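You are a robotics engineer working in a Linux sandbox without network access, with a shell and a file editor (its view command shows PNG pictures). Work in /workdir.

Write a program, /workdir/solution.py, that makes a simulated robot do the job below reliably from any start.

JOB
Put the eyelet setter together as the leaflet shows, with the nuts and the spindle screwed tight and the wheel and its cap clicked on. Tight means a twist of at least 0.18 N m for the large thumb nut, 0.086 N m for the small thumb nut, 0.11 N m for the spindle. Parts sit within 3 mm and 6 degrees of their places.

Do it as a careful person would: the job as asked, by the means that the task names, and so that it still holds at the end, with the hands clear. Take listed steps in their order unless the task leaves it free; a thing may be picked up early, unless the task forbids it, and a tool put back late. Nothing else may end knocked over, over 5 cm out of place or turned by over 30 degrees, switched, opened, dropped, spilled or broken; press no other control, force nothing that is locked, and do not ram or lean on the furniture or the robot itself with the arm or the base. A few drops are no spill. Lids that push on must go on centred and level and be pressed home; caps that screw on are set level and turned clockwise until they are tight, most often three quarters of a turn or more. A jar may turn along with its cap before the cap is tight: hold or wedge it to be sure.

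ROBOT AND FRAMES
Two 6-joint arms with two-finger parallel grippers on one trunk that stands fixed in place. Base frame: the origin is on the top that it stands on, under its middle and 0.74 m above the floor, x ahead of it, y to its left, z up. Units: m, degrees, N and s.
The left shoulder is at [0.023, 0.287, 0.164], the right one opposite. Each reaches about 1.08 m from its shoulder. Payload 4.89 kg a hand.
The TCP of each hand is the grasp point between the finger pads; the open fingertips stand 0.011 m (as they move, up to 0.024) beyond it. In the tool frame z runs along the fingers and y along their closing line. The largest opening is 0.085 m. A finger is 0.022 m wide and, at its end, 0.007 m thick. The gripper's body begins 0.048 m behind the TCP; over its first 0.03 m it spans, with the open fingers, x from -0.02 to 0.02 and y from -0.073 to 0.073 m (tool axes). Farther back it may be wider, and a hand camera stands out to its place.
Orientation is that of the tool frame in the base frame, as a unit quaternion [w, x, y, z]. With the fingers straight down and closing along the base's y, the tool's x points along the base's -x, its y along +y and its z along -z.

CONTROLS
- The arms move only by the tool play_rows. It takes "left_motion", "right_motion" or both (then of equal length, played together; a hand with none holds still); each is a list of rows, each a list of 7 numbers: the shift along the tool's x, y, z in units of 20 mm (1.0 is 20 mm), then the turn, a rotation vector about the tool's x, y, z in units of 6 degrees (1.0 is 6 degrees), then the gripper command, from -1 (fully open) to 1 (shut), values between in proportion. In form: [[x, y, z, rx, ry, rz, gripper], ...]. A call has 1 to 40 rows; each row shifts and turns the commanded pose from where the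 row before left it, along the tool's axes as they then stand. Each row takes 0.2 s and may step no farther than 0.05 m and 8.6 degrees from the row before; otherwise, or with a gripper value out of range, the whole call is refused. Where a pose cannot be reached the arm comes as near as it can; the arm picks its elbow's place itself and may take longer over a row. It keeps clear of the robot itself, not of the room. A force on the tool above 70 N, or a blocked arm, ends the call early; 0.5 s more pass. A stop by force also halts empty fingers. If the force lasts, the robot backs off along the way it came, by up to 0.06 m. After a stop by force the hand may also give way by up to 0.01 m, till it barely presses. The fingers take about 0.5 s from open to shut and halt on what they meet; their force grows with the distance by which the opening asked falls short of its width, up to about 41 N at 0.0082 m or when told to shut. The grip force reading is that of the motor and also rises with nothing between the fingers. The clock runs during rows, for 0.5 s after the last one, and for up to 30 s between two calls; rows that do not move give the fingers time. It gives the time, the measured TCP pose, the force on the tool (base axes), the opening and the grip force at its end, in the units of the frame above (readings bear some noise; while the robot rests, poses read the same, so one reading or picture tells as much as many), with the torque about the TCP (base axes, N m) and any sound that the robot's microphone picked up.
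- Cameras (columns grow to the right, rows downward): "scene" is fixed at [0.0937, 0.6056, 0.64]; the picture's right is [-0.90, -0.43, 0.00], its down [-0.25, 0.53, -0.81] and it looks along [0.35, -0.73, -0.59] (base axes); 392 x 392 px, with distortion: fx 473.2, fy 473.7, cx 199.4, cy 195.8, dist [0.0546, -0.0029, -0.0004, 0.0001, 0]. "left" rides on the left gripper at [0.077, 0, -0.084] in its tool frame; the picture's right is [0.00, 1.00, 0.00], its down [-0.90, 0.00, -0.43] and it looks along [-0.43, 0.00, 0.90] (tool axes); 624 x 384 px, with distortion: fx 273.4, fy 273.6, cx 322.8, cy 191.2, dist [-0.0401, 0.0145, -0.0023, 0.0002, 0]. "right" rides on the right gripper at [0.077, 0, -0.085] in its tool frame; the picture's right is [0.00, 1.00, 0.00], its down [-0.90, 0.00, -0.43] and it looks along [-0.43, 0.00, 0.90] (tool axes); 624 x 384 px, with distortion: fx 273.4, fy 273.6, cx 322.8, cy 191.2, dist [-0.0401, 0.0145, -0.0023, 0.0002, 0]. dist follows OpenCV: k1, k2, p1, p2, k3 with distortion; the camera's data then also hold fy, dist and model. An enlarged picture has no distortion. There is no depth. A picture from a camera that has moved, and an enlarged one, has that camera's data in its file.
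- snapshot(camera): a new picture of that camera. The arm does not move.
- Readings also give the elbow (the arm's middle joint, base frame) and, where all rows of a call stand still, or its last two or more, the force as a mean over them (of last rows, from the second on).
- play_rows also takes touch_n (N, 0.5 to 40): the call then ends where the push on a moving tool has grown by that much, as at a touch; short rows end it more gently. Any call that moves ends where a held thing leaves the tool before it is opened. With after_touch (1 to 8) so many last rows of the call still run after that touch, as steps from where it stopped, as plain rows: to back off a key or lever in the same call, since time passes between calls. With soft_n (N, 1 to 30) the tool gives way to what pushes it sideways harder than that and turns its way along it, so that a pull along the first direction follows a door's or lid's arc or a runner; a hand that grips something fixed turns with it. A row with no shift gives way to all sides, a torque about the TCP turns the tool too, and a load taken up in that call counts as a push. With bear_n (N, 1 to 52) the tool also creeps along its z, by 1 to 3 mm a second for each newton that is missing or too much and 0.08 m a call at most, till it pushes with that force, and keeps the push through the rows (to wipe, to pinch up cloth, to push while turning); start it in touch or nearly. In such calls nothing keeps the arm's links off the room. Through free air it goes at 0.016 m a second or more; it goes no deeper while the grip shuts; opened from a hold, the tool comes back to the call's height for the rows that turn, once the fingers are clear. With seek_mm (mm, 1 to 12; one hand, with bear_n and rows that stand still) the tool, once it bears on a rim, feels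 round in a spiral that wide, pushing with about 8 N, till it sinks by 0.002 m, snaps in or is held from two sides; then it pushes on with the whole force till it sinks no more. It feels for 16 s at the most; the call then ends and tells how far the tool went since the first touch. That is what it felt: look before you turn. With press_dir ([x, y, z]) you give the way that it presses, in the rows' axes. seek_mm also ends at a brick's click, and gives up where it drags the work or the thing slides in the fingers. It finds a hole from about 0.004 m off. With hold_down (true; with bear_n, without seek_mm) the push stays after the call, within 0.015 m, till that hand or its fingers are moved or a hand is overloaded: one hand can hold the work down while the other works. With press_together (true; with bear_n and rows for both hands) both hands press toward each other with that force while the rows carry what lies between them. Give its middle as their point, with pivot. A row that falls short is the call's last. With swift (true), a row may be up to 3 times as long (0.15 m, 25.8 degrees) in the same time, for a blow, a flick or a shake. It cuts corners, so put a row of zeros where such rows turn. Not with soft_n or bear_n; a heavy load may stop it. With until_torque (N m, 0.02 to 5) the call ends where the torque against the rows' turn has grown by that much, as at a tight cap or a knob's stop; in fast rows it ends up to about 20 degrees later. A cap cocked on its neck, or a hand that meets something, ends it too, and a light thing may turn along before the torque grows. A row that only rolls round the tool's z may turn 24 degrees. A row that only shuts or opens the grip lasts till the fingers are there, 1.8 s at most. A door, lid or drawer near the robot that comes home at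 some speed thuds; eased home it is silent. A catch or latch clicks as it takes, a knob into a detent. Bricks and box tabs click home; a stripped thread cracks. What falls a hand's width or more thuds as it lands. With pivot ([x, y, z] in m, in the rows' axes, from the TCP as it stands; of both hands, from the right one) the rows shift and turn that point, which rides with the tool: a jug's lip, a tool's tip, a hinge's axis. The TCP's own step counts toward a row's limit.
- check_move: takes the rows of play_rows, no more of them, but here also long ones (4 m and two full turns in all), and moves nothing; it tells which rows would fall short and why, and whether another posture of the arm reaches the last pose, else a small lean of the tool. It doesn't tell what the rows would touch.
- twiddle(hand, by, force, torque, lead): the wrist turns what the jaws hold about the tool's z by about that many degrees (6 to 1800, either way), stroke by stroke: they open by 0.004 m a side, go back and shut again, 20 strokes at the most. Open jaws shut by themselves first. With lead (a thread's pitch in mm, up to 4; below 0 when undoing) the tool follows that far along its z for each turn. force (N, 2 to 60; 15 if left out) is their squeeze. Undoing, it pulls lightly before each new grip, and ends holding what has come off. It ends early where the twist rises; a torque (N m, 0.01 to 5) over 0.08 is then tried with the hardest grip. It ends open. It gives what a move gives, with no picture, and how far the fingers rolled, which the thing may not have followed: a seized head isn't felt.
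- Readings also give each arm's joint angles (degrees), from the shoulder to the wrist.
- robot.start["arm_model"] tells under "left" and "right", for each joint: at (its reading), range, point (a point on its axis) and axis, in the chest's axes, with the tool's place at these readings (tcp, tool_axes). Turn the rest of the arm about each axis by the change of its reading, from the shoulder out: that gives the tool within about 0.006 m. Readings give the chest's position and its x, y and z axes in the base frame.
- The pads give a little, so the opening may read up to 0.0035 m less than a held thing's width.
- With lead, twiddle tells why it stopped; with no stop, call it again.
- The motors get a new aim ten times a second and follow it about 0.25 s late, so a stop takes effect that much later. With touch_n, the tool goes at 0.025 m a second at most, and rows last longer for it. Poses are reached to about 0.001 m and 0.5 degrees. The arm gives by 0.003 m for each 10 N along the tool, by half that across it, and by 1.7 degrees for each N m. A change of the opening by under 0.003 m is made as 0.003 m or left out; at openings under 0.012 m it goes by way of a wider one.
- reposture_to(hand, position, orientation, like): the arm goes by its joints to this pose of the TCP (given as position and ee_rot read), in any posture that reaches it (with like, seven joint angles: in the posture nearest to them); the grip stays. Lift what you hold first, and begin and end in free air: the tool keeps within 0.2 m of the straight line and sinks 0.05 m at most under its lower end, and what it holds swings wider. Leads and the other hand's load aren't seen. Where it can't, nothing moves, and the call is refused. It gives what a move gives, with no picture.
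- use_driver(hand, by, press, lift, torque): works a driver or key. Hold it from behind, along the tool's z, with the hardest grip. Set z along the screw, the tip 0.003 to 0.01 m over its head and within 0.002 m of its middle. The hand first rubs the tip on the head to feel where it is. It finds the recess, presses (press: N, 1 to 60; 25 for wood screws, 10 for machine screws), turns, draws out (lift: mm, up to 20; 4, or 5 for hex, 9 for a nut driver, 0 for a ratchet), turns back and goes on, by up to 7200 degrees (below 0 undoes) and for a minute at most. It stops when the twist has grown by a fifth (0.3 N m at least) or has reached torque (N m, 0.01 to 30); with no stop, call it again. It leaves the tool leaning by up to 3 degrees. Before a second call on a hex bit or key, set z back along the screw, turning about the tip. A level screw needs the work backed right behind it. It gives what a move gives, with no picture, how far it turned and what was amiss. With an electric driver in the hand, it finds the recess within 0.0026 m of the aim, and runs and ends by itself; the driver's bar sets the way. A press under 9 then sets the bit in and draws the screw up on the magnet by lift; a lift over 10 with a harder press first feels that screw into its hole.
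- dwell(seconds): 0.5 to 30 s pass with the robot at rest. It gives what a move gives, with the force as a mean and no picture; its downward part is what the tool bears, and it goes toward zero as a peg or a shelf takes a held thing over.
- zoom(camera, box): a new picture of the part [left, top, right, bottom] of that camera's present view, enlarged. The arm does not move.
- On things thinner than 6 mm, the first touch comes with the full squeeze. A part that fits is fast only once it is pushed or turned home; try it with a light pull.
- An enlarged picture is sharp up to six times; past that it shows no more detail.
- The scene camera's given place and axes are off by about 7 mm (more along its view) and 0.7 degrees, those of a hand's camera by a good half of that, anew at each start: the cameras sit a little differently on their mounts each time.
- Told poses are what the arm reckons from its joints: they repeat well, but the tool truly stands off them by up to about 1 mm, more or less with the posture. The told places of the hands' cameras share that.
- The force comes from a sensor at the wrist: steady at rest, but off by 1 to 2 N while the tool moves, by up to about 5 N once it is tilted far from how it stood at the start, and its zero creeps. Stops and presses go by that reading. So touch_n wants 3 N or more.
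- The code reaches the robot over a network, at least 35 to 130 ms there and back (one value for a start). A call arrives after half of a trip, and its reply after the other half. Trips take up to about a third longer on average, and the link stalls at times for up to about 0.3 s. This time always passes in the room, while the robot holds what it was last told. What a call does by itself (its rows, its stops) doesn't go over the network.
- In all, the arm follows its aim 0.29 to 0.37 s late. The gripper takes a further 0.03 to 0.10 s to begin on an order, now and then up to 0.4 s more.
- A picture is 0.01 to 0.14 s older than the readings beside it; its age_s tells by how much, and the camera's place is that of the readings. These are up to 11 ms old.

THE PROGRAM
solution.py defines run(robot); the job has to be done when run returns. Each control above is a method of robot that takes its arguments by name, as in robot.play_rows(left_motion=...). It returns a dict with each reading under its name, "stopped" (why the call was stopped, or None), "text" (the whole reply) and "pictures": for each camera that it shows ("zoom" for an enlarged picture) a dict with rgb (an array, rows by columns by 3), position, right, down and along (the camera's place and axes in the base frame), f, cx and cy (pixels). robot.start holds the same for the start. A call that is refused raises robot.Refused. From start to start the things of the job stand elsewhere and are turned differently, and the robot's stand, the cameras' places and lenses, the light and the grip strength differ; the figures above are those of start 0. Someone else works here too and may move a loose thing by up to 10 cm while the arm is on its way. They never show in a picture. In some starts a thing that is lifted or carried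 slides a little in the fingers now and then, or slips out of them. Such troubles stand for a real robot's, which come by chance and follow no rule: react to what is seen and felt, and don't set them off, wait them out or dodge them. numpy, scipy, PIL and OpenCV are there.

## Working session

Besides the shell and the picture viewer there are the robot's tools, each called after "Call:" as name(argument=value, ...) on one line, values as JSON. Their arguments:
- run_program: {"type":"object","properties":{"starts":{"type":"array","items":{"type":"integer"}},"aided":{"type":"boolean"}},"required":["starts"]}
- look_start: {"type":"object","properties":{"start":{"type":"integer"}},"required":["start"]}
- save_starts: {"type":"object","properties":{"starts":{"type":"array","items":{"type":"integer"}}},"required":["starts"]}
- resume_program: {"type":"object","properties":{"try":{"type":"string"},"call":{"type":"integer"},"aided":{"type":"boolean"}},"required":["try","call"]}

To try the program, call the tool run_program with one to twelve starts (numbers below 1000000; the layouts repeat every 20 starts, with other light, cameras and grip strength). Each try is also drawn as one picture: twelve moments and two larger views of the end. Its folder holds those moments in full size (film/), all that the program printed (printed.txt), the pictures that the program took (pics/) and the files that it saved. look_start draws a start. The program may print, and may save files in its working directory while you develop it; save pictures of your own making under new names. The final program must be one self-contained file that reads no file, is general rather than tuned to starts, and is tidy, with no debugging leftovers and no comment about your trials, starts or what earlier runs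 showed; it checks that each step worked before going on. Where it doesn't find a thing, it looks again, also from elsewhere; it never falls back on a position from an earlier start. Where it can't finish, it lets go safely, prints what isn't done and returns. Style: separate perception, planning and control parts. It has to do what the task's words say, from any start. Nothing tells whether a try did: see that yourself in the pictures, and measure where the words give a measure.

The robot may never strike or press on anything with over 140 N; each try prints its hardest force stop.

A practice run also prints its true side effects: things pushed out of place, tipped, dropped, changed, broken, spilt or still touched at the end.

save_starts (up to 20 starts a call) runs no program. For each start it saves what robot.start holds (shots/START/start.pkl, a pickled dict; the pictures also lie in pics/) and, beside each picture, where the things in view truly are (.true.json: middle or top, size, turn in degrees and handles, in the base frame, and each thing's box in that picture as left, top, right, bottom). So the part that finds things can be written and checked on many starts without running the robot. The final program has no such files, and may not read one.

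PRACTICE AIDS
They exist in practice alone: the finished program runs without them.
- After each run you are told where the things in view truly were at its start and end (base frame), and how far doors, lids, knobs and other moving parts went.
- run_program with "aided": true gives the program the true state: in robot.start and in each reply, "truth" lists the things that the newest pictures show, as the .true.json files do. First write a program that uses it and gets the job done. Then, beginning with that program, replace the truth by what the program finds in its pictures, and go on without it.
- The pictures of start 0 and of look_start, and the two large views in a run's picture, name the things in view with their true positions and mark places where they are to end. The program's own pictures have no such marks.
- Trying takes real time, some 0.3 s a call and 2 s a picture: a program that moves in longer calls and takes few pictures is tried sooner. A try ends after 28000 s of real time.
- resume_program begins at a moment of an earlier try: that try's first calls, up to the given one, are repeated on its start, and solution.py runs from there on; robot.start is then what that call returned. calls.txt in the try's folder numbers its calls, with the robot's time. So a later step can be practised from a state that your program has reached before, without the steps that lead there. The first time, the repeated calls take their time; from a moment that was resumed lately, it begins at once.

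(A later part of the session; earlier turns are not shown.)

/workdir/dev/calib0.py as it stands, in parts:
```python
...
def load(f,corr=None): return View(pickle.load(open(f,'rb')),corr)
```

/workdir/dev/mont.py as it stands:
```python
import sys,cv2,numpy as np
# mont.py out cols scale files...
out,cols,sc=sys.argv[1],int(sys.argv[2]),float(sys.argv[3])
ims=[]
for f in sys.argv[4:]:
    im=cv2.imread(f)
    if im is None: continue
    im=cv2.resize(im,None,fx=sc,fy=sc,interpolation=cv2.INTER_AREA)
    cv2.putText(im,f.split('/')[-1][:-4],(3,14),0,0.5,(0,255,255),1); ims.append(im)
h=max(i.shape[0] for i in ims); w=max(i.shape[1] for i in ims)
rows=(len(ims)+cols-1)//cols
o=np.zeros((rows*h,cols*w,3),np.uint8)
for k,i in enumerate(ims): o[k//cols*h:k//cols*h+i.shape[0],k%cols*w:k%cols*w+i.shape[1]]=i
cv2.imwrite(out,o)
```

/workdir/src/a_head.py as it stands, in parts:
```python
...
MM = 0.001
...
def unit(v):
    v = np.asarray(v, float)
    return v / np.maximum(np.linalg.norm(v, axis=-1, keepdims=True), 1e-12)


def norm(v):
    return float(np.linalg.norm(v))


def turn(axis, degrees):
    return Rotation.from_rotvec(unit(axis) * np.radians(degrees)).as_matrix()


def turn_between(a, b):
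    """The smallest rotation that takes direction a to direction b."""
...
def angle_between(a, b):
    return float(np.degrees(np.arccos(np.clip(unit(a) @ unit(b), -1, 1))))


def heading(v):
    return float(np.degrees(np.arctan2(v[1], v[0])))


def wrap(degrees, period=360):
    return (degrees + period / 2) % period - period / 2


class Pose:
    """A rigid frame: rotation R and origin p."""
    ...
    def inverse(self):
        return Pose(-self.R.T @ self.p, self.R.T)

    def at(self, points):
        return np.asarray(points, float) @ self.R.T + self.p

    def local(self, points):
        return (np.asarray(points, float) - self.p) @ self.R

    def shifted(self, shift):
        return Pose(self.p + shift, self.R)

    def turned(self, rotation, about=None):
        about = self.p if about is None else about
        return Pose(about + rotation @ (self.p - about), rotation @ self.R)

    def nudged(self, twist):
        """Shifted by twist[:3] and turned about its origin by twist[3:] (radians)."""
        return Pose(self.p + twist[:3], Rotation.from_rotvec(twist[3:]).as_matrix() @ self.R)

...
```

View /workdir/pics/m1.png

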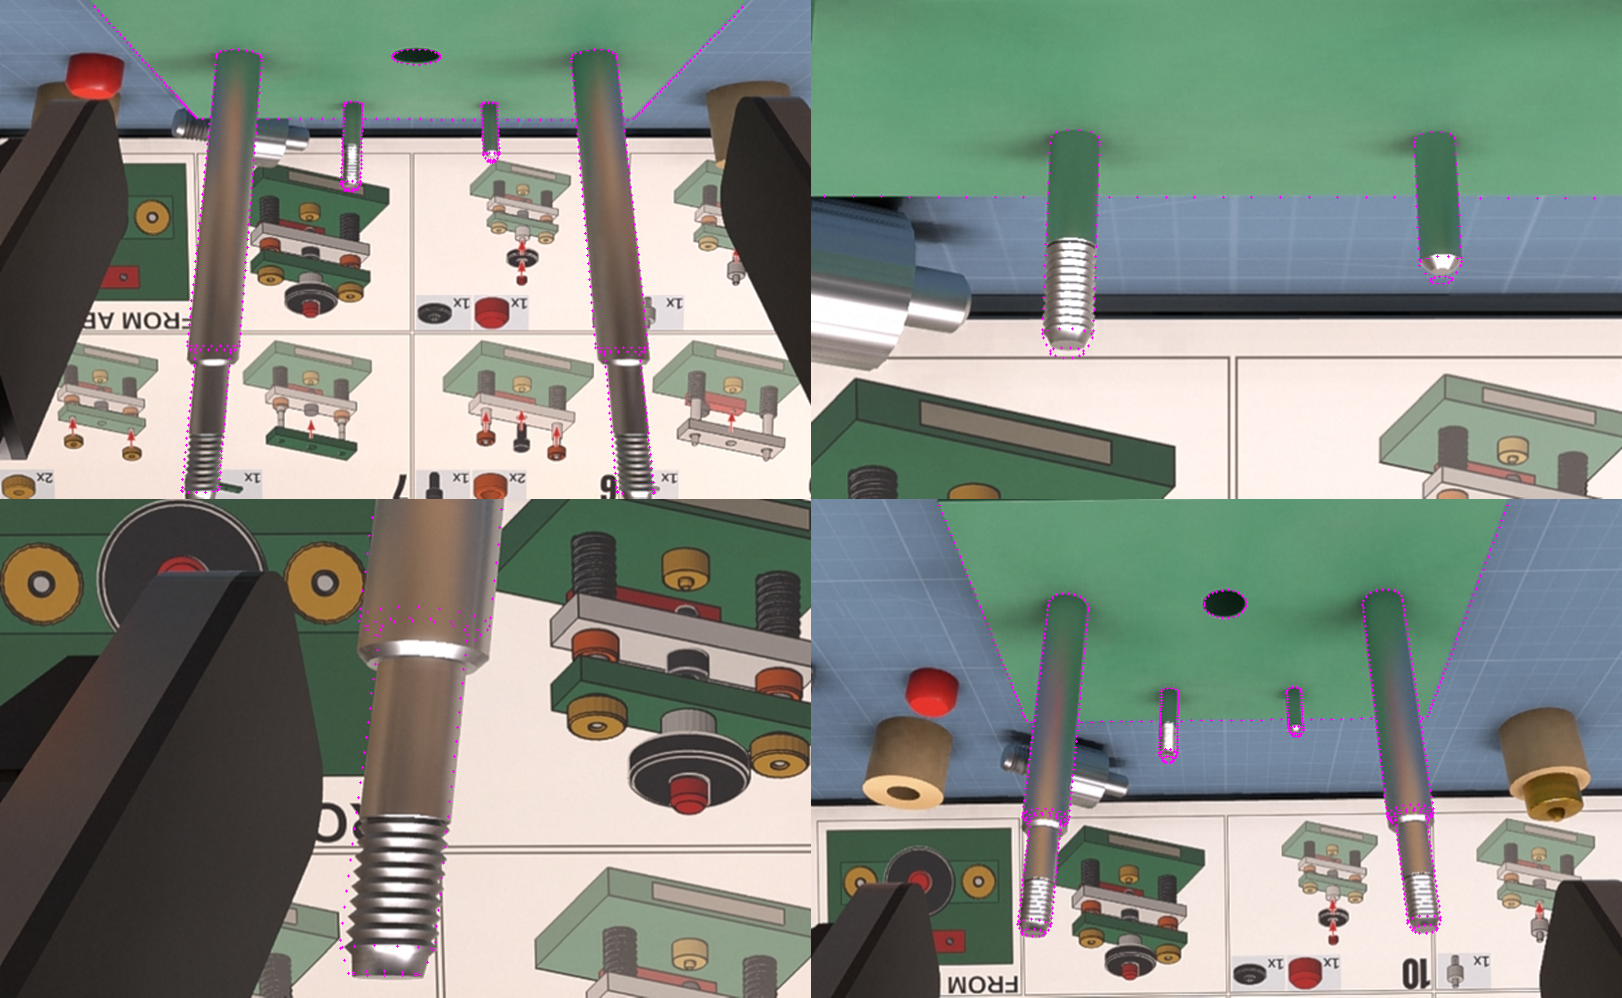

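```bash
cd /workdir
cat > src/e_control.py <<'EOF'

# ======================================================================================
# Control
# ======================================================================================

ROW_SHIFT, ROW_TURN, MOST_ROWS = 0.02, 6.0, 40


def rows_between(start, poses, grip):
    """The rows of play_rows that lead from start through the poses."""
    rows = []
    for pose in poses:
        step = start.inverse() @ pose
        spin = np.degrees(Rotation.from_matrix(step.R).as_rotvec())
        rows.append([*map(float, step.p / ROW_SHIFT), *map(float, spin / ROW_TURN), grip])
        start = pose
    return rows


class Hand:
    """One arm: its commanded pose (aim), its readings, and the moves that it can make."""

    def __init__(self, robot, side):
        self.robot, self.side = robot, side
        self.arm = Arm(robot.start, side)
        self.grip = -1.0
        self.read(robot.start)
        self.aim = self.pose
        self.doubt = 1.0
        picture = robot.start["pictures"][side]
        self.lens = picture["f"], np.array([picture["cx"], picture["cy"]]), np.array(picture["rgb"].shape[1::-1])
        self.told_mount = self.arm.tool_at_start.inverse() @ told_camera(picture)
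        self.fix = CameraFix()

    # ---- readings

    def read(self, reply):
        w, x, y, z = reply[self.side + "_ee_rot"]
        self.pose = Pose(reply[self.side + "_position"], Rotation.from_quat([x, y, z, w]).as_matrix())
        self.force = np.array(reply[self.side + "_force"])
        self.torque = np.array(reply[self.side + "_wrist_torque"])
        self.gap = reply[self.side + "_finger_gap"]
        self.squeeze = reply[self.side + "_grip_force"]
        self.stopped = reply["stopped"]
        self.reply = reply

    def learn_aim(self):
        """Takes a reading in free air as one more noisy measure of the commanded pose."""
        miss = np.r_[self.pose.p - self.aim.p, Rotation.from_matrix(self.pose.R @ self.aim.R.T).as_rotvec()]
        if norm(miss[:3]) > 2.5 * MM or norm(miss[3:]) > np.radians(1.5):
            self.doubt = 100.0
        gain = self.doubt / (self.doubt + 1)
        self.aim = self.aim.nudged(gain * miss)
        self.doubt = gain + 0.02

    def lose_aim(self):
        """After a call that moved the commanded pose by itself."""
        self.aim, self.doubt = self.pose, 10.0

    def rest(self, seconds=0.5):
        self.read(self.robot.dwell(seconds=seconds))

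    # ---- moves

    def play(self, poses, **options):
        """Runs one call through the poses; True if nothing stopped it."""
        rows = rows_between(self.aim, poses, self.grip)
        self.read(self.robot.play_rows(**{self.side + "_motion": rows}, **options))
        self.aim = poses[-1]
        return self.stopped is None

    def travel(self, *goals, step=0.04):
        """Goes through the goals in free air; True if the hand arrived."""
        poses = self.arm.path(self.aim, goals, step)
        for first in range(0, len(poses), MOST_ROWS):
            if not self.play(poses[first:first + MOST_ROWS]):
                self.lose_aim()
                return False
        if norm(self.pose.p - self.aim.p) > 2.5 * MM or angle_between(self.pose.R[:, 0], self.aim.R[:, 0]) > 1.5:
            self.rest(1.0)
        self.learn_aim()
        return norm(self.pose.p - goals[-1].p) < 4 * MM and angle_between(self.pose.R[:, 0], goals[-1].R[:, 0]) < 3

    def settle(self, goal, within=0.3 * MM):
        """Nudges the hand until it reads close to the goal, measured across the tool."""
        for _ in range(3):
            if norm(goal.local(self.pose.p)[:2]) < within and norm(self.pose.p - goal.p) < 1.5 * MM:
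                return
            self.travel(goal.shifted(-goal.axis * MM), goal)

    def feel(self, shift, newtons=4.0, step=2 * MM):
        """Goes along the shift until something is felt; True if it was."""
        start, count = self.aim, int(np.clip(np.ceil(norm(shift) / step), 1, MOST_ROWS))
        if self.play([start.shifted(shift * (i + 1) / count) for i in range(count)], touch_n=newtons):
            return False
        self.aim = start.shifted(unit(shift) * ((self.pose.p - start.p) @ unit(shift)))
        self.doubt += 0.3
        return True

    def bear(self, newtons, rows=3, **options):
        """Pushes along the tool with a steady force."""
        self.play([self.aim] * rows, bear_n=newtons, **options)
        self.lose_aim()

    def jaws(self, gap):
        self.grip = float(np.clip(1 - 2 * gap / WIDEST_GAP, -1, 1))
        self.play([self.aim])

    def can_reach(self, *goals):
        poses = self.arm.path(self.aim, goals, step=0.15, spin=30.0)
        rows = rows_between(self.aim, poses, self.grip)
        try:
            return "fall short" not in self.robot.check_move(**{self.side + "_motion": rows})["text"]
        except self.robot.Refused:
            return False

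    # ---- camera

    @property
    def camera(self):
        return self.pose @ self.told_mount @ self.fix.pose

    def photo(self, point, width):
        """An enlarged picture that shows about this width around a point."""
        f, centre, size = self.lens
        seen = self.camera.local(point)
        half = np.clip(f * width / seen[2], size[0] / 6, size[0]) * size / size[0] / 2
        middle = np.clip(centre + f * seen[:2] / seen[2], half, size - half)
        box = [float(v) for v in (*(middle - half), *(middle + half))]
        picture = self.robot.zoom(camera=self.side, box=box)["pictures"]["zoom"]
        return View(picture, self.fix, told_camera(picture) @ self.told_mount.inverse(), self.gap)

EOF
cat > dev/stub1.py <<'EOF'
import pickle
WIDEST_GAP=0.085
DOWN=np.diag([-1.,1.,-1.])
def told_camera(picture):
    axes=np.array([picture["right"],picture["down"],picture["along"]]).T
    return Pose(picture["position"],Rotation.from_matrix(axes).as_matrix())
class CameraFix:
    pose=Pose()
class View:
    def __init__(s,pic,fix,tool,gap): s.pic=dict(pic,tool=(tool.p,tool.R),gap=gap)
def save(name,v):
    cv2.imwrite(name+'.png',v.pic['rgb'][:,:,::-1]); pickle.dump(v.pic,open(name+'.pkl','wb'))
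def tip_reach(gap): return float(np.interp(gap,[0,.02,.03,.04,.05,.06,.07,.085],[.0241,.024,.0235,.0225,.021,.0189,.0163,.0107]))
def pointing(yaw,pitch=0.): return turn(Z,yaw)@turn(Y,pitch)@DOWN
class Arm:
    def __init__(self,start,side):
        model=start["arm_model"][side]
        chest=Pose(start["chest position"],np.array(start["chest axes"]).T)
        self.tool_at_start=Pose(start[side+"_position"],Rotation.from_matrix(chest.R@np.array(model["tool_axes"]).T).as_matrix())
        self.foot=chest.at(model["point"][0])
        self.outward=np.sign(self.foot[1])
    def facing(self,pose):
        reach=(pose.p-pose.axis*0.24-self.foot)[:2]
        return heading(reach)+self.outward*np.degrees(np.arcsin(min(1,0.133/norm(reach))))
    def angles(self,pose):
        lean=turn_between(-Z,pose.axis)
        yaw=heading(-(lean.T@pose.R)[:,0]); facing=self.facing(pose)
        return Rotation.from_matrix(lean).as_rotvec(), facing+wrap(yaw-facing)
    def path(self,start,goals,step,spin=8.0):
        poses=[]
        for goal in goals:
            (lean0,yaw0),(lean1,yaw1)=self.angles(start),self.angles(goal)
            angle=1.1*np.hypot(yaw1-yaw0,np.degrees(norm(lean1-lean0)))
            count=int(np.ceil(max(norm(goal.p-start.p)/step,angle/spin,1e-9)))
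            for t in np.arange(1,count+1)/count:
                poses.append(Pose(start.p+t*(goal.p-start.p),Rotation.from_rotvec(lean0+t*(lean1-lean0)).as_matrix()@pointing(yaw0+t*(yaw1-yaw0))))
            start=goal
        return poses
BASE={'left':np.array([0.37984,-0.13958,0.009]),'right':np.array([0.37948,-0.14046,0.009])}
PARK={'left':Pose([0.42,0.28,0.33],DOWN),'right':Pose([0.42,-0.54,0.33],DOWN)}
def st(h,tag):
    print(tag,h.side,np.round((h.pose.p-BASE[h.side]*[1,1,0])*1000,1),'F',h.force,'T',h.torque,'gap',h.gap,h.squeeze,'t',h.reply['time_s'],h.stopped, {k:v for k,v in h.reply.items() if not k.startswith(('left','right','chest','text','time','stopped','pictures','truth'))})
def pick(h,xy,tipz,yaw,width,gap=0.,name=None):
    z=tipz+tip_reach(width)
    h.travel(Pose([*h.pose.p[:2],max(0.2,h.pose.p[2])],h.aim.R),Pose([*xy,0.2],pointing(yaw))); h.jaws(width+0.014)
    h.travel(Pose([*xy,z+0.04],pointing(yaw))); h.feel(-Z*0.04,5,0.004); st(h,'down'); h.jaws(gap); st(h,'grip')
    h.travel(Pose([*xy,0.2],pointing(yaw)),step=0.02); st(h,'up')
    if name: save(name+'_in',h.photo(h.pose.at([0,0,0.018]),0.16 if name in('ram','yoke') else 0.1 if name in ('fence','wheel') else 0.06))
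def side(h,o,name,w=0.08):
    s=h.arm.outward
    T=turn(Z,-s*90)@turn(Y,-64.6)@DOWN if 0 else turn(Z,s*90)@turn(Y,-64.6)@DOWN
    P=np.array([0.38,-0.14+s*0.1,0.30])
    h.travel(Pose(P,pointing(-s*80)))
    c=P+[0,-s*0.19,-0.04]
    back=o.aim
    o.travel(Pose(c-T@[0.077,0,-0.084],T)); save(name+'_side',o.photo(h.pose.at([0,0,0.022]),w)); pickle.dump((h.pose.p,h.pose.R),open(name+'_tool.pkl','wb'))
    o.travel(back)
def over(h,xy,z,yaw):
    g=Pose([*(BASE[h.side][:2]+np.array(xy)*MM),z],pointing(yaw))
    h.travel(Pose([*g.p[:2],0.22],g.R),g); h.settle(g); st(h,'over'); return g
def leave(h,width):
    h.jaws(width+0.008); st(h,'open'); h.travel(Pose([*h.aim.p[:2],0.22],h.aim.R),step=0.02)
def check(h,name,z=0.06): save(name,h.photo(BASE[h.side]+[0,0,z],0.25))
EOF
cat > dev/e6.py <<'EOF'
def run(robot):
    L=Hand(robot,'left'); R=Hand(robot,'right')
    L.travel(PARK['left'])
    # fence: on the mat it lies at yaw -87, big hole toward -y
    pick(R,[0.2695,-0.1405],0.012,93,0.018,name='fence')
    g=over(R,(36,0),0.057+0.003+0.024+0.003,90); R.feel(-Z*0.035); st(R,'fence')
    leave(R,0.018); check(R,'a1'); R.travel(PARK['right'])
    pick(L,[0.48,-0.0046],0.039,0,0.022,name='die')
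    g=over(L,(-12,0),0.031+0.018+0.024+0.004,-55); L.feel(-Z*0.03); st(L,'die')
    leave(L,0.022); check(L,'a2')
    pick(L,[0.275,0.1414],0.014,-80,0.022,name='snut')
    g=over(L,(36,-20),0.057+0.005+0.024+0.004,-60); L.feel(-Z*0.012,4,0.001); st(L,'snut')
    save('a3',L.photo(L.pose.at([0,0,0.018]),0.08))
    L.bear(6); st(L,'bear')
    for k in range(4):
        r=L.play([L.aim.turned(turn(Z,-10*(i+1))) for i in range(6 if k==0 else 9)],bear_n=6,until_torque=0.1); L.lose_aim(); st(L,'turn')
        L.jaws(0.03); st(L,'open')
        save(f'a4{k}',L.photo(L.pose.at([0,0,0.018]),0.08))
        L.travel(Pose([*g.p[:2],L.pose.p[2]],pointing(-30))); L.jaws(0.018); st(L,'regrip')
EOF
cat src/a_head.py dev/stub1.py src/e_control.py dev/e6.py > solution.py
```

```text
(no output)
```

Call:
run_program(starts=[0])

```text
start 0: the program ran to its end; ended at 110 s after 67 calls; force stops 0; side effects: press fence nut is still touched; picture: runs/008_start0/film.png
truly, at the start (base frame, m): lower die middle [0.48, -0.005, 0.037], turned -90.0 degrees; cloth fence middle [0.27, -0.14, 0.016], turned -87.0 degrees; return spring middle [0.414, 0.175, 0.029], turned -161.0 degrees; buffer middle [0.232, 0.113, 0.015], turned 59.0 degrees; return spring middle [0.427, -0.306, 0.029], turned -54.0 degrees; buffer middle [0.309, -0.247, 0.015], turned -107.0 degrees; ram plate middle [0.36, 0.162, 0.016], turned -87.0 degrees; top punch middle [0.499, -0.428, 0.028], turned -34.0 degrees; yoke middle [0.37, -0.43, 0.016], turned -18.0 degrees; large thumb nut middle [0.154, -0.114, 0.007], turned 50.0 degrees; large thumb nut middle [0.265, -0.275, 0.016], turned 90.0 degrees; small thumb nut middle [0.275, 0.141, 0.016], turned -168.0 degrees; spindle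 middle [0.491, -0.21, 0.022], turned -122.0 degrees; hand wheel middle [0.548, 0.169, 0.02], turned -26.0 degrees; hub cap middle [0.439, -0.254, 0.015], turned -122.0 degrees; leaflet middle [0.634, -0.14, 0.142], turned -90.0 degrees
truly, at the end (base frame, m): lower die middle [0.365, -0.141, 0.031], turned -145.0 degrees; cloth fence middle [0.413, -0.142, 0.038], turned -90.0 degrees; return spring middle [0.414, 0.175, 0.029], turned -161.0 degrees; buffer middle [0.232, 0.113, 0.015], turned 59.0 degrees; return spring middle [0.427, -0.306, 0.029], turned -54.0 degrees; buffer middle [0.309, -0.247, 0.015], turned -107.0 degrees; ram plate middle [0.36, 0.162, 0.016], turned -87.0 degrees; top punch middle [0.499, -0.428, 0.028], turned -34.0 degrees; yoke middle [0.37, -0.43, 0.016], turned -19.0 degrees; large thumb nut middle [0.154, -0.114, 0.007], turned 50.0 degrees; large thumb nut middle [0.265, -0.275, 0.016], turned 90.0 degrees; small thumb nut middle [0.413, -0.161, 0.058], turned 103.0 degrees; spindle middle [0.482, -0.204, 0.022], turned 148.0 degrees; hand wheel middle [0.548, 0.169, 0.02], turned -26.0 degrees; hub cap middle [0.439, -0.254, 0.015], turned -122.0 degrees; setter base middle [0.377, -0.141, 0.071], turned -90.0 degrees
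r along as the tool got {}
open left [-12.1  -0.1  56.6] F [0.1 0.2 0.4] T [-0.04  0.01  0.01] gap 0.0304 0.0 t 56.2 None {}
down left [-104.5  281.3   39.2] F [0.2 0.3 0.5] T [-0.05  0.04  0.01] gap 0.0364 0.0 t 67.4 None {}
grip left [-104.5  281.3   39.1] F [0.4 0.2 0. ] T [-0.02  0.04  0.01] gap 0.022 40.6 t 68.6 None {}
up left [-104.5  281.3  201.1] F [ 0.1  0.  -0.6] T [-0.01  0.03 -0.03] gap 0.022 40.2 t 71.2 None {}
over left [ 36.7 -19.4  89.7] F [ 0.1  0.  -0.1] T [0.   0.   0.01] gap 0.022 41.0 t 78.6 None {}
snut left [ 37.  -19.6  86.8] F [0.3 0.  0.6] T [-0.05  0.04  0.01] gap 0.022 40.9 t 80.5 stopped in row 7 (left hand): the force on the tool changed by as much as was asked; the commanded pose now lies on the row's line, as far along as the tool got {}
bear left [ 36.9 -19.8  86.5] F [-1.2  1.4  6.5] T [-0.1   0.19 -0.01] gap 0.022 40.5 t 82.2 None {}
turn left [ 37.2 -19.2  86.7] F [-0.7  0.8  0.8] T [ 0.01 -0.03  0.01] gap 0.022 40.6 t 83.3 stopped in row 3 (left hand): the torque grew by the amount asked; the commanded pose is now the measured one {}
open left [ 38.5 -19.5  86.5] F [2.9 1.8 0.2] T [-0.12  0.14  0.  ] gap 0.0295 0.1 t 84.5 None {}
regrip left [ 36.3 -20.6  86.1] F [0.5 0.6 0.3] T [-0.01  0.02  0.  ] gap 0.0216 19.3 t 87.9 None {}
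turn left [ 36.  -24.   85.5] F [ 3.5 -8.8 -0.1] T [-0.16 -0.04  0.  ] gap 0.0211 19.3 t 89.2 stopped in row 4 (left hand): the torque grew by the amount asked; the commanded pose is now the measured one {}
open left [ 35.9 -24.   85.5] F [ 0.3 -0.3 -0.1] T [0.04 0.05 0.  ] gap 0.0304 0.2 t 90.9 None {}
regrip left [ 35.3 -19.   89.1] F [-2.4 -3.1  5.3] T [-0.16  0.04 -0.03] gap 0.0183 1.5 t 93.6 None {}
turn left [ 36.2 -18.6  88.5] F [-0.8 -2.7  4.9] T [-0.06  0.05  0.  ] gap 0.0181 0.0 t 96.7 None {}
open left [ 36.6 -18.4  88.7] F [ 0.  -0.1 -0.4] T [ 0.    0.   -0.01] gap 0.0295 0.0 t 98.3 None {}
regrip left [ 35.8 -19.7  88.9] F [-0.2  0.5  0.1] T [-0.05 -0.03 -0.02] gap 0.0188 0.0 t 105.5 stopped in row 1 (left hand): the held thing left the tool; the commanded pose is now the measured one {}
turn left [ 35.6 -19.9  88.9] F [-0.4  0.3  0. ] T [-0.03 -0.05 -0.02] gap 0.0188 0.1 t 106.3 stopped in row 1 (left hand): the held thing left the tool; the commanded pose is now the measured one {}
open left [ 35.6 -19.9  88.9] F [0.  0.5 0.1] T [-0.06  0.   -0.03] gap 0.03 0.1 t 107.6 None {}
regrip left [ 36.1 -19.6  89. ] F [-0.5  0.2  0.2] T [-0.04 -0.03 -0.04] gap 0.0181 0.1 t 109.9 None {}
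```

```bash
cd /workdir; d=$(ls -d runs/*|tail -1); cut -c1-330 $d/printed.txt | head -20;  python3 dev/mont.py pics/m2.png 4 0.64 $d/*_in.png $d/a*.png
```

```text
down right [-1.099e+02 -1.000e-01  3.610e+01] F [-0.1  0.1  0.1] T [ 0.   -0.03  0.  ] gap 0.0321 0.0 t 11.4 None {}
grip right [-1.099e+02 -1.000e-01  3.600e+01] F [ 0.  -0.2  0.1] T [ 0.01  0.01 -0.01] gap 0.0181 41.0 t 12.6 None {}
up right [-1.105e+02 -2.000e-01  2.002e+02] F [ 0.   0.2 -0.7] T [-0.02 -0.01 -0.02] gap 0.0181 40.8 t 15.2 None {}
over right [36.  -0.3 87.5] F [ 0.   0.8 -0.4] T [-0.11 -0.02  0.  ] gap 0.0181 40.7 t 21.4 None {}
fence right [36.3 -0.  58. ] F [ 0.1 -0.1  1.3] T [ 0.02 -0.02  0.02] gap 0.0181 40.7 t 25.7 stopped in row 18 (right hand): the force on the tool changed by as much as was asked; the commanded pose now lies on the row's line, as far along as the tool got {}
open right [36.3 -0.  57.9] F [ 0.2 -0.1  0.4] T [0.03 0.04 0.01] gap 0.0256 0.1 t 26.9 None {}
down left [100.2 134.8  62.8] F [-0.2  0.   0.4] T [ 0.   -0.01 -0.02] gap 0.0364 0.1 t 41.4 None {}
grip left [100.2 134.8  62.7] F [-0.2  0.2  0.4] T [-0.01  0.03  0.  ] gap 0.0216 41.1 t 42.6 None {}
up left [100.1 135.4 200.1] F [-0.1  0.1 -1.4] T [-0.01  0.   -0.01] gap 0.0216 40.7 t 44.8 None {}
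over left [-11.9   0.3  77.1] F [-0.1  0.  -0.4] T [-0.01 -0.03  0.  ] gap 0.0216 41.0 t 51.8 None {}
die left [-12.1  -0.1  56.6] F [0.1 0.2 0.6] T [-0.04 -0.01  0.01] gap 0.0216 40.7 t 55.0 stopped in row 13 (left hand): the force on the tool changed by as much as was asked; the commanded pose now lies on the row's line, as far along as the tool got {}
open left [-12.1  -0.1  56.6] F [0.1 0.2 0.4] T [-0.04  0.01  0.01] gap 0.0304 0.0 t 56.2 None {}
down left [-104.5  281.3   39.2] F [0.2 0.3 0.5] T [-0.05  0.04  0.01] gap 0.0364 0.0 t 67.4 None {}
grip left [-104.5  281.3   39.1] F [0.4 0.2 0. ] T [-0.02  0.04  0.01] gap 0.022 40.6 t 68.6 None {}
up left [-104.5  281.3  201.1] F [ 0.1  0.  -0.6] T [-0.01  0.03 -0.03] gap 0.022 40.2 t 71.2 None {}
over left [ 36.7 -19.4  89.7] F [ 0.1  0.  -0.1] T [0.   0.   0.01] gap 0.022 41.0 t 78.6 None {}
snut left [ 37.  -19.6  86.8] F [0.3 0.  0.6] T [-0.05  0.04  0.01] gap 0.022 40.9 t 80.5 stopped in row 7 (left hand): the force on the tool changed by as much as was asked; the commanded pose now lies on the row's line, as far along as the tool got {}
bear left [ 36.9 -19.8  86.5] F [-1.2  1.4  6.5] T [-0.1   0.19 -0.01] gap 0.022 40.5 t 82.2 None {}
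turn left [ 37.2 -19.2  86.7] F [-0.7  0.8  0.8] T [ 0.01 -0.03  0.01] gap 0.022 40.6 t 83.3 stopped in row 3 (left hand): the torque grew by the amount asked; the commanded pose is now the measured one {}
open left [ 38.5 -19.5  86.5] F [2.9 1.8 0.2] T [-0.12  0.14  0.  ] gap 0.0295 0.1 t 84.5 None {}
```

View /workdir/pics/m2.png

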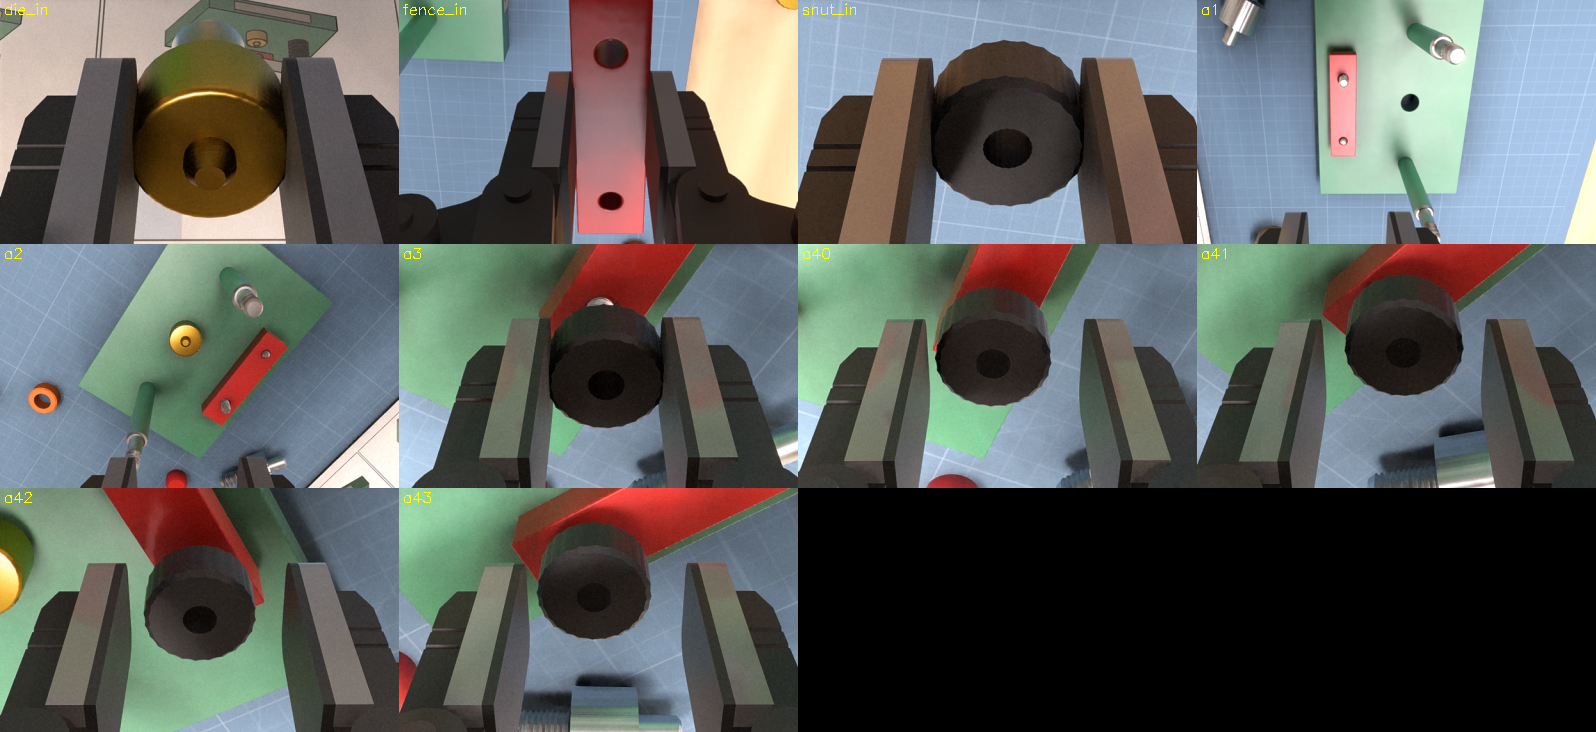

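```bash
cd /workdir; sed -n 36,50p runs/008_start0/calls.txt | tr '\n' ';'; cat >> dev/stub1.py <<'EOF'
class Resumed:
    def __init__(s,robot,n=0):
        s.r=robot; s.start={**pickle.load(open(f'/workdir/shots/{n}/start.pkl','rb'))}
    def __getattr__(s,k): return getattr(s.r,k)
def hands(robot,gl=-1.,gr=-1.):
    print('start keys',[k for k in robot.start if not k.startswith(('left','right','chest'))])
    rr=Resumed(robot); out=[]
    for side,g in (('left',gl),('right',gr)):
        h=Hand(rr,side); h.read(robot.start); h.aim=h.pose; h.grip=g; out.append(h)
    return out
EOF
cat > dev/e7.py <<'EOF'
def run(robot):
    L,R=hands(robot,1.)
    g=over(L,(36,-20),0.057+0.005+0.024+0.003,60); L.feel(-Z*0.012,4,0.001); st(L,'snut')
    L.bear(8,seek_mm=3); st(L,'seek'); print(L.reply['text'][-400:])
    save('a3',L.photo(L.pose.at([0,0,0.018]),0.08))
    L.jaws(0.03); st(L,'open')
    save('a4',L.photo(L.pose.at([0,0,0.018]),0.08))
    L.travel(Pose([*g.p[:2],0.051+0.006+0.024],pointing(75))); st(L,'at'); print(L.reply['left_joint angles'])
    for k in range(3):
        L.read(robot.twiddle(hand='left',by=90 if k==0 else 360,force=20,torque=0.11,lead=1.0)); st(L,'tw'); print(L.pose.yaw-180,L.reply['left_joint angles'],L.reply['text'][-300:])
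        save(f'a5{k}',L.photo(L.pose.at([0,0,0.018]),0.08))
EOF
cat src/a_head.py dev/stub1.py src/e_control.py dev/e7.py > solution.py
```

```text
36 67.4 s play_rows;37 68.6 s play_rows;38 71.2 s play_rows;39 71.4 s zoom;40 74.8 s play_rows;41 76.0 s play_rows;42 77.2 s play_rows;43 78.6 s play_rows;44 80.5 s play_rows;45 80.8 s zoom;46 82.2 s play_rows;47 83.3 s play_rows;48 84.5 s play_rows;49 84.6 s zoom;50 86.7 s play_rows;
```

Call:
resume_program(try="008_start0", call=39)

```text
start 0: the program ran to its end; ended at 178 s after 17 calls; force stops 0; side effects: none; picture: runs/009_start0/film.png
truly, at the start (base frame, m): lower die middle [0.48, -0.005, 0.037], turned -90.0 degrees; cloth fence middle [0.27, -0.14, 0.016], turned -87.0 degrees; return spring middle [0.414, 0.175, 0.029], turned -161.0 degrees; buffer middle [0.232, 0.113, 0.015], turned 59.0 degrees; return spring middle [0.427, -0.306, 0.029], turned -54.0 degrees; buffer middle [0.309, -0.247, 0.015], turned -107.0 degrees; ram plate middle [0.36, 0.162, 0.016], turned -87.0 degrees; top punch middle [0.499, -0.428, 0.028], turned -34.0 degrees; yoke middle [0.37, -0.43, 0.016], turned -18.0 degrees; large thumb nut middle [0.154, -0.114, 0.007], turned 50.0 degrees; large thumb nut middle [0.265, -0.275, 0.016], turned 90.0 degrees; small thumb nut middle [0.275, 0.141, 0.016], turned -168.0 degrees; spindle middle [0.491, -0.21, 0.022], turned -122.0 degrees; hand wheel middle [0.548, 0.169, 0.02], turned -26.0 degrees; hub cap middle [0.439, -0.254, 0.015], turned -122.0 degrees; leaflet middle [0.634, -0.14, 0.142], turned -90.0 degrees
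truly, at the end (base frame, m): lower die middle [0.362, -0.14, 0.031], turned -150.0 degrees; cloth fence middle [0.41, -0.144, 0.038], turned -95.0 degrees; return spring middle [0.414, 0.175, 0.029], turned -161.0 degrees; buffer middle [0.232, 0.113, 0.015], turned 59.0 degrees; return spring middle [0.427, -0.306, 0.029], turned -54.0 degrees; buffer middle [0.309, -0.247, 0.015], turned -107.0 degrees; ram plate middle [0.36, 0.162, 0.016], turned -87.0 degrees; top punch middle [0.499, -0.428, 0.028], turned -34.0 degrees; yoke middle [0.37, -0.43, 0.016], turned -19.0 degrees; large thumb nut middle [0.154, -0.114, 0.007], turned 50.0 degrees; large thumb nut middle [0.265, -0.275, 0.016], turned 90.0 degrees; small thumb nut middle [0.408, -0.164, 0.057], turned -156.0 degrees; spindle middle [0.482, -0.204, 0.022], turned 148.0 degrees; hand wheel middle [0.548, 0.169, 0.02], turned -26.0 degrees; hub cap middle [0.439, -0.254, 0.015], turned -122.0 degrees; setter base middle [0.374, -0.141, 0.071], turned -95.0 degrees
d): the force on the tool changed by as much as was asked; the commanded pose now lies on the row's line, as far along as the tool got {}
seek left [ 35.3 -19.9  81.8] F [ 9.4 -5.  -1.6] T [-0.11 -0.2  -0.01] gap 0.022 40.9 t 100.5 None {'the left tool went since the first touch': [-0.0008, 0.0005, 0.0008]}
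, 0.11, -0.01]
right_finger_gap: 0.0256
right_grip_force: 0.1
right_joint angles: [-38.9, -18.8, 0.0, 108.0, 89.3, 90.2, -38.9]
right_elbow: [-0.0421, -0.3289, 0.566]
left joints allow a turn about the tool's z of: [280.0, -60.0]
the left tool went since the first touch: [-0.0008, 0.0005, 0.0008]
chest position: [0.0, -0.0002, 0.1639]
chest axes: [[1.0, 0.0, 0.0], [0.0, 1.0, 0.0], [0.0, 0.0, 1.0]]
open left [ 35.4 -19.9  81.7] F [ 0.1 -0.1 -0.2] T [ 0.    0.01 -0.01] gap 0.0308 0.0 t 102.3 None {}
at left [ 33.1 -18.7  80.4] F [0.  0.4 0.2] T [-0.06  0.    0.  ] gap 0.0308 0.1 t 105.5 None {}
[47.1, 32.5, 0.0, 88.0, 120.0, 89.8, 122.1]
tw left [ 36.7 -20.3  81.2] F [-0.4  0.3 -0.4] T [-0.05 -0.05 -0.02] gap 0.0323 0.1 t 113.2 None {'fingers rolled': 90.0, 'strokes': 2}
-14.931749033883648 [47.0, 32.8, 0.0, 87.3, 119.6, 89.7, 32.0]  0.12, -0.01]
right_finger_gap: 0.0256
right_grip_force: 0.1
right_joint angles: [-38.9, -18.8, 0.0, 108.0, 89.3, 90.2, -38.9]
right_elbow: [-0.0421, -0.3289, 0.566]
chest position: [0.0, -0.0002, 0.1639]
chest axes: [[1.0, 0.0, 0.0], [0.0, 1.0, 0.0], [0.0, 0.0, 1.0]]
fingers rolled: 90.0
strokes: 2
tw left [ 32.1 -22.6  81.3] F [ 0.   0.2 -0.2] T [-0.04 -0.01 -0.02] gap 0.0321 0.1 t 165.7 None {'fingers rolled': 360.0, 'strokes': 7}
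-23.901875286491986 [47.4, 32.8, 0.0, 87.5, 119.7, 89.7, 23.5] 0.07, -0.02]
right_finger_gap: 0.0256
right_grip_force: 0.0
right_joint angles: [-38.9, -18.8, 0.0, 108.0, 89.3, 90.2, -38.9]
right_elbow: [-0.0421, -0.3289, 0.566]
chest position: [0.0, -0.0002, 0.1639]
chest axes: [[1.0, 0.0, 0.0], [0.0, 1.0, 0.0], [0.0, 0.0, 1.0]]
fingers rolled: 360.0
strokes: 7
tw left [ 30.4 -24.5  81.1] F [-0.2  0.5 -0.2] T [-0.08 -0.03 -0.01] gap 0.0321 0.1 t 178.3 the twist at the wrist rose to the torque asked for {'fingers rolled': 18.0, 'strokes': 2}
-49.45020571177912 [47.3, 33.1, 0.0, 86.7, 118.5, 89.0, -2.0] right_joint angles: [-38.9, -18.8, 0.0, 108.0, 89.3, 90.2, -38.9]
right_elbow: [-0.0421, -0.3289, 0.566]
chest position: [0.0, -0.0002, 0.1639]
chest axes: [[1.0, 0.0, 0.0], [0.0, 1.0, 0.0], [0.0, 0.0, 1.0]]
fingers rolled: 18.0
strokes: 2
stopped: the twist at the wrist rose to the torque asked for
```

```bash
cd /workdir; d=$(ls -d runs/*|tail -1); cut -c1-400 $d/printed.txt | head -22;  python3 dev/mont.py pics/m2.png 4 0.64 $d/*_in.png $d/a*.png
```

```text
start keys ['stopped', 'text', 'time_s', '4.71 times; it has an f, cx and cy of its own', 'pictures', 'arm_model']
over left [ 36.9 -19.2  88.9] F [-0.1  0.1 -0.2] T [-0.01  0.   -0.02] gap 0.022 40.6 t 80.7 None {}
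snut left [ 36.3 -20.   86.5] F [-0.2 -0.6  0.3] T [-0.07  0.01 -0.01] gap 0.022 41.1 t 82.5 stopped in row 6 (left hand): the force on the tool changed by as much as was asked; the commanded pose now lies on the row's line, as far along as the tool got {}
seek left [ 35.3 -19.9  81.8] F [ 9.4 -5.  -1.6] T [-0.11 -0.2  -0.01] gap 0.022 40.9 t 100.5 None {'the left tool went since the first touch': [-0.0008, 0.0005, 0.0008]}
, 0.11, -0.01]
right_finger_gap: 0.0256
right_grip_force: 0.1
right_joint angles: [-38.9, -18.8, 0.0, 108.0, 89.3, 90.2, -38.9]
right_elbow: [-0.0421, -0.3289, 0.566]
left joints allow a turn about the tool's z of: [280.0, -60.0]
the left tool went since the first touch: [-0.0008, 0.0005, 0.0008]
chest position: [0.0, -0.0002, 0.1639]
chest axes: [[1.0, 0.0, 0.0], [0.0, 1.0, 0.0], [0.0, 0.0, 1.0]]
open left [ 35.4 -19.9  81.7] F [ 0.1 -0.1 -0.2] T [ 0.    0.01 -0.01] gap 0.0308 0.0 t 102.3 None {}
at left [ 33.1 -18.7  80.4] F [0.  0.4 0.2] T [-0.06  0.    0.  ] gap 0.0308 0.1 t 105.5 None {}
[47.1, 32.5, 0.0, 88.0, 120.0, 89.8, 122.1]
tw left [ 36.7 -20.3  81.2] F [-0.4  0.3 -0.4] T [-0.05 -0.05 -0.02] gap 0.0323 0.1 t 113.2 None {'fingers rolled': 90.0, 'strokes': 2}
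-14.931749033883648 [47.0, 32.8, 0.0, 87.3, 119.6, 89.7, 32.0]  0.12, -0.01]
right_finger_gap: 0.0256
right_grip_force: 0.1
right_joint angles: [-38.9, -18.8, 0.0, 108.0, 89.3, 90.2, -38.9]
right_elbow: [-0.0421, -0.3289, 0.566][ WARN:0@0.006] global loadsave.cpp:275 findDecoder imread_('runs/009_start0/*_in.png'): can't open/read file: check file path/integrity
```

View /workdir/pics/m2.png

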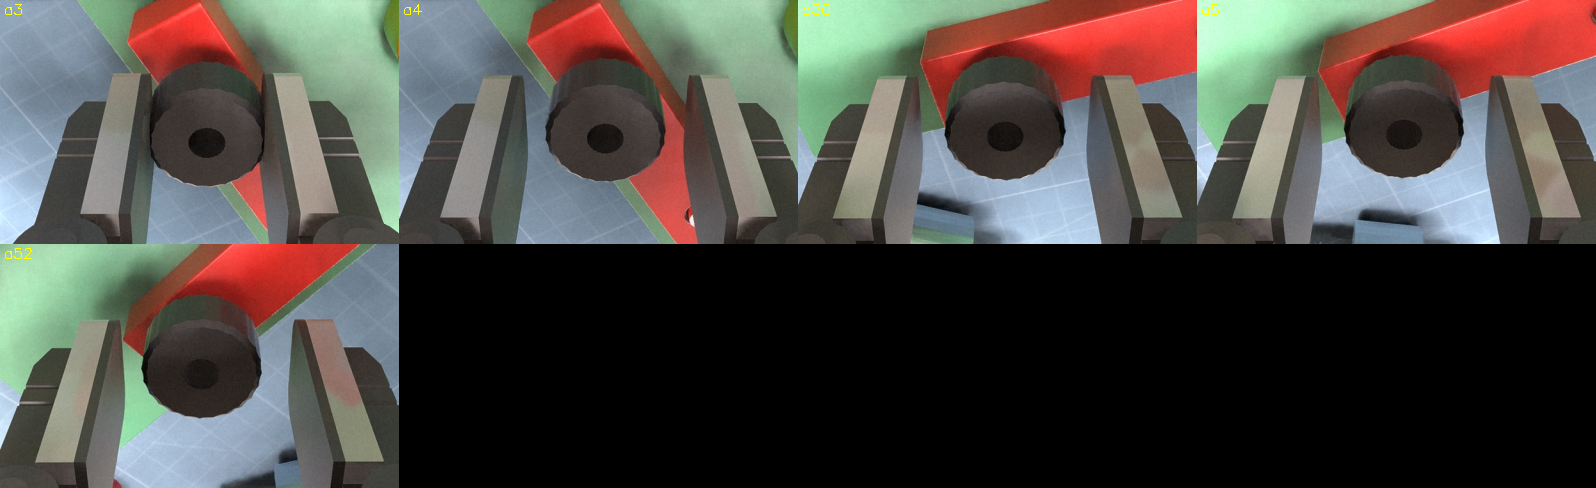

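```bash
cd /workdir
python3 - <<'EOF'
s=open('dev/stub1.py').read()
a=s.index("    def path(self"); b=s.index("BASE=")
s=s[:a]+'''    def path(self,start,goals,step,spin=7.8):
        poses=[]
        for goal in goals:
            (lean0,yaw0),(lean1,yaw1)=self.angles(start),self.angles(goal)
            leaning=np.degrees(norm(lean1-lean0))
            count=int(np.ceil(max(norm(goal.p-start.p)/step,leaning/(0.8*spin),1e-9)))
            room=count*np.sqrt(max(spin**2-(leaning/count)**2,0))/(1.0 if leaning<2 else 1.25)
            swept=np.clip(yaw1-yaw0,-room,room)
            for t in np.arange(1,count+1)/count:
                poses.append(Pose(start.p+t*(goal.p-start.p),Rotation.from_rotvec(lean0+t*(lean1-lean0)).as_matrix()@pointing(yaw0+t*swept)))
            left=yaw1-yaw0-swept; rolls=int(np.ceil(abs(left)/(2.8*spin)-1e-9))
            last=poses[-1]
            poses+=[last.turned(turn(-last.axis,left*(i+1)/rolls)) for i in range(rolls)]
            start=goal
        return poses
'''+s[b:]
open('dev/stub1.py','w').write(s)
s=open('src/e_control.py').read()
s=s.replace("rows.append([*map(float, step.p / ROW_SHIFT), *map(float, spin / ROW_TURN), grip])","rows.append(np.r_[step.p / ROW_SHIFT, spin / ROW_TURN, grip].round(7).tolist())")
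open('src/e_control.py','w').write(s)
EOF
cat > dev/e8.py <<'EOF'
def cam_pose(h,target,dist,yaw,pitch):
    T=pointing(yaw,pitch); m=h.told_mount
    return Pose(np.array(target)-T@m.axis*dist-T@m.p,T)
def run(robot):
    L=Hand(robot,'left'); R=Hand(robot,'right')
    tr=[t for t in robot.start['truth'] if t['name']=='leaflet'][0]['centre']; B=np.array([tr[0]-0.254,tr[1],0.009])
    park={h:Pose([B[0]+0.04,B[1]+h.arm.outward*0.43,0.33],DOWN) for h in (L,R)}
    h=min((L,R),key=lambda h:abs(h.pose.p[1]))
    h.travel(cam_pose(h,[0.36,h.pose.p[1],0.0],0.48,0,15)); save('wide',h.photo(h.camera.at([0,0,0.4]),2))
    for h,o in ((L,R),(R,L)):
        s=h.arm.outward
        if h is L: o.travel(park[o])
        tiles=[(0.12,s*0.24),(-0.06,s*0.24),(-0.24,s*0.24)]+([(-0.24,0)] if s*B[1]<0 else [(0.12,0)])+[(-0.06,0)]
        for k,(x,y) in enumerate(tiles):
            P=B+[x,y,0]
            for pitch in ((12,25) if x>0 else (25,35,45)):
                g=cam_pose(h,P,0.38,0,pitch)
                if h.can_reach(g): break
            else: print('unreachable',h.side,P); continue
            ok=h.travel(g); print(h.side,np.round(P,2),pitch,ok,h.reply['time_s']); save(f't{h.side[0]}{k}',h.photo(P,0.42))
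        f=h.arm.facing(Pose(B+[0,0,0.2],DOWN))
        for k,(yaw,dx,dy,z) in enumerate([(0,0.03,0.03,0.19),(-115,0.0,-0.04,0.19),(115,-0.03,0.0,0.2)]):
            ok=h.travel(Pose(B+[dx,dy,z],pointing(f+yaw))); print(ok,h.reply['time_s']); save(f'c{h.side[0]}{k}',h.photo(B+[0,0,0.04],0.28))
        if h is L: h.travel(park[h])
EOF
cat src/a_head.py dev/stub1.py src/e_control.py dev/e8.py > solution.py
```

```text
(no output)
```

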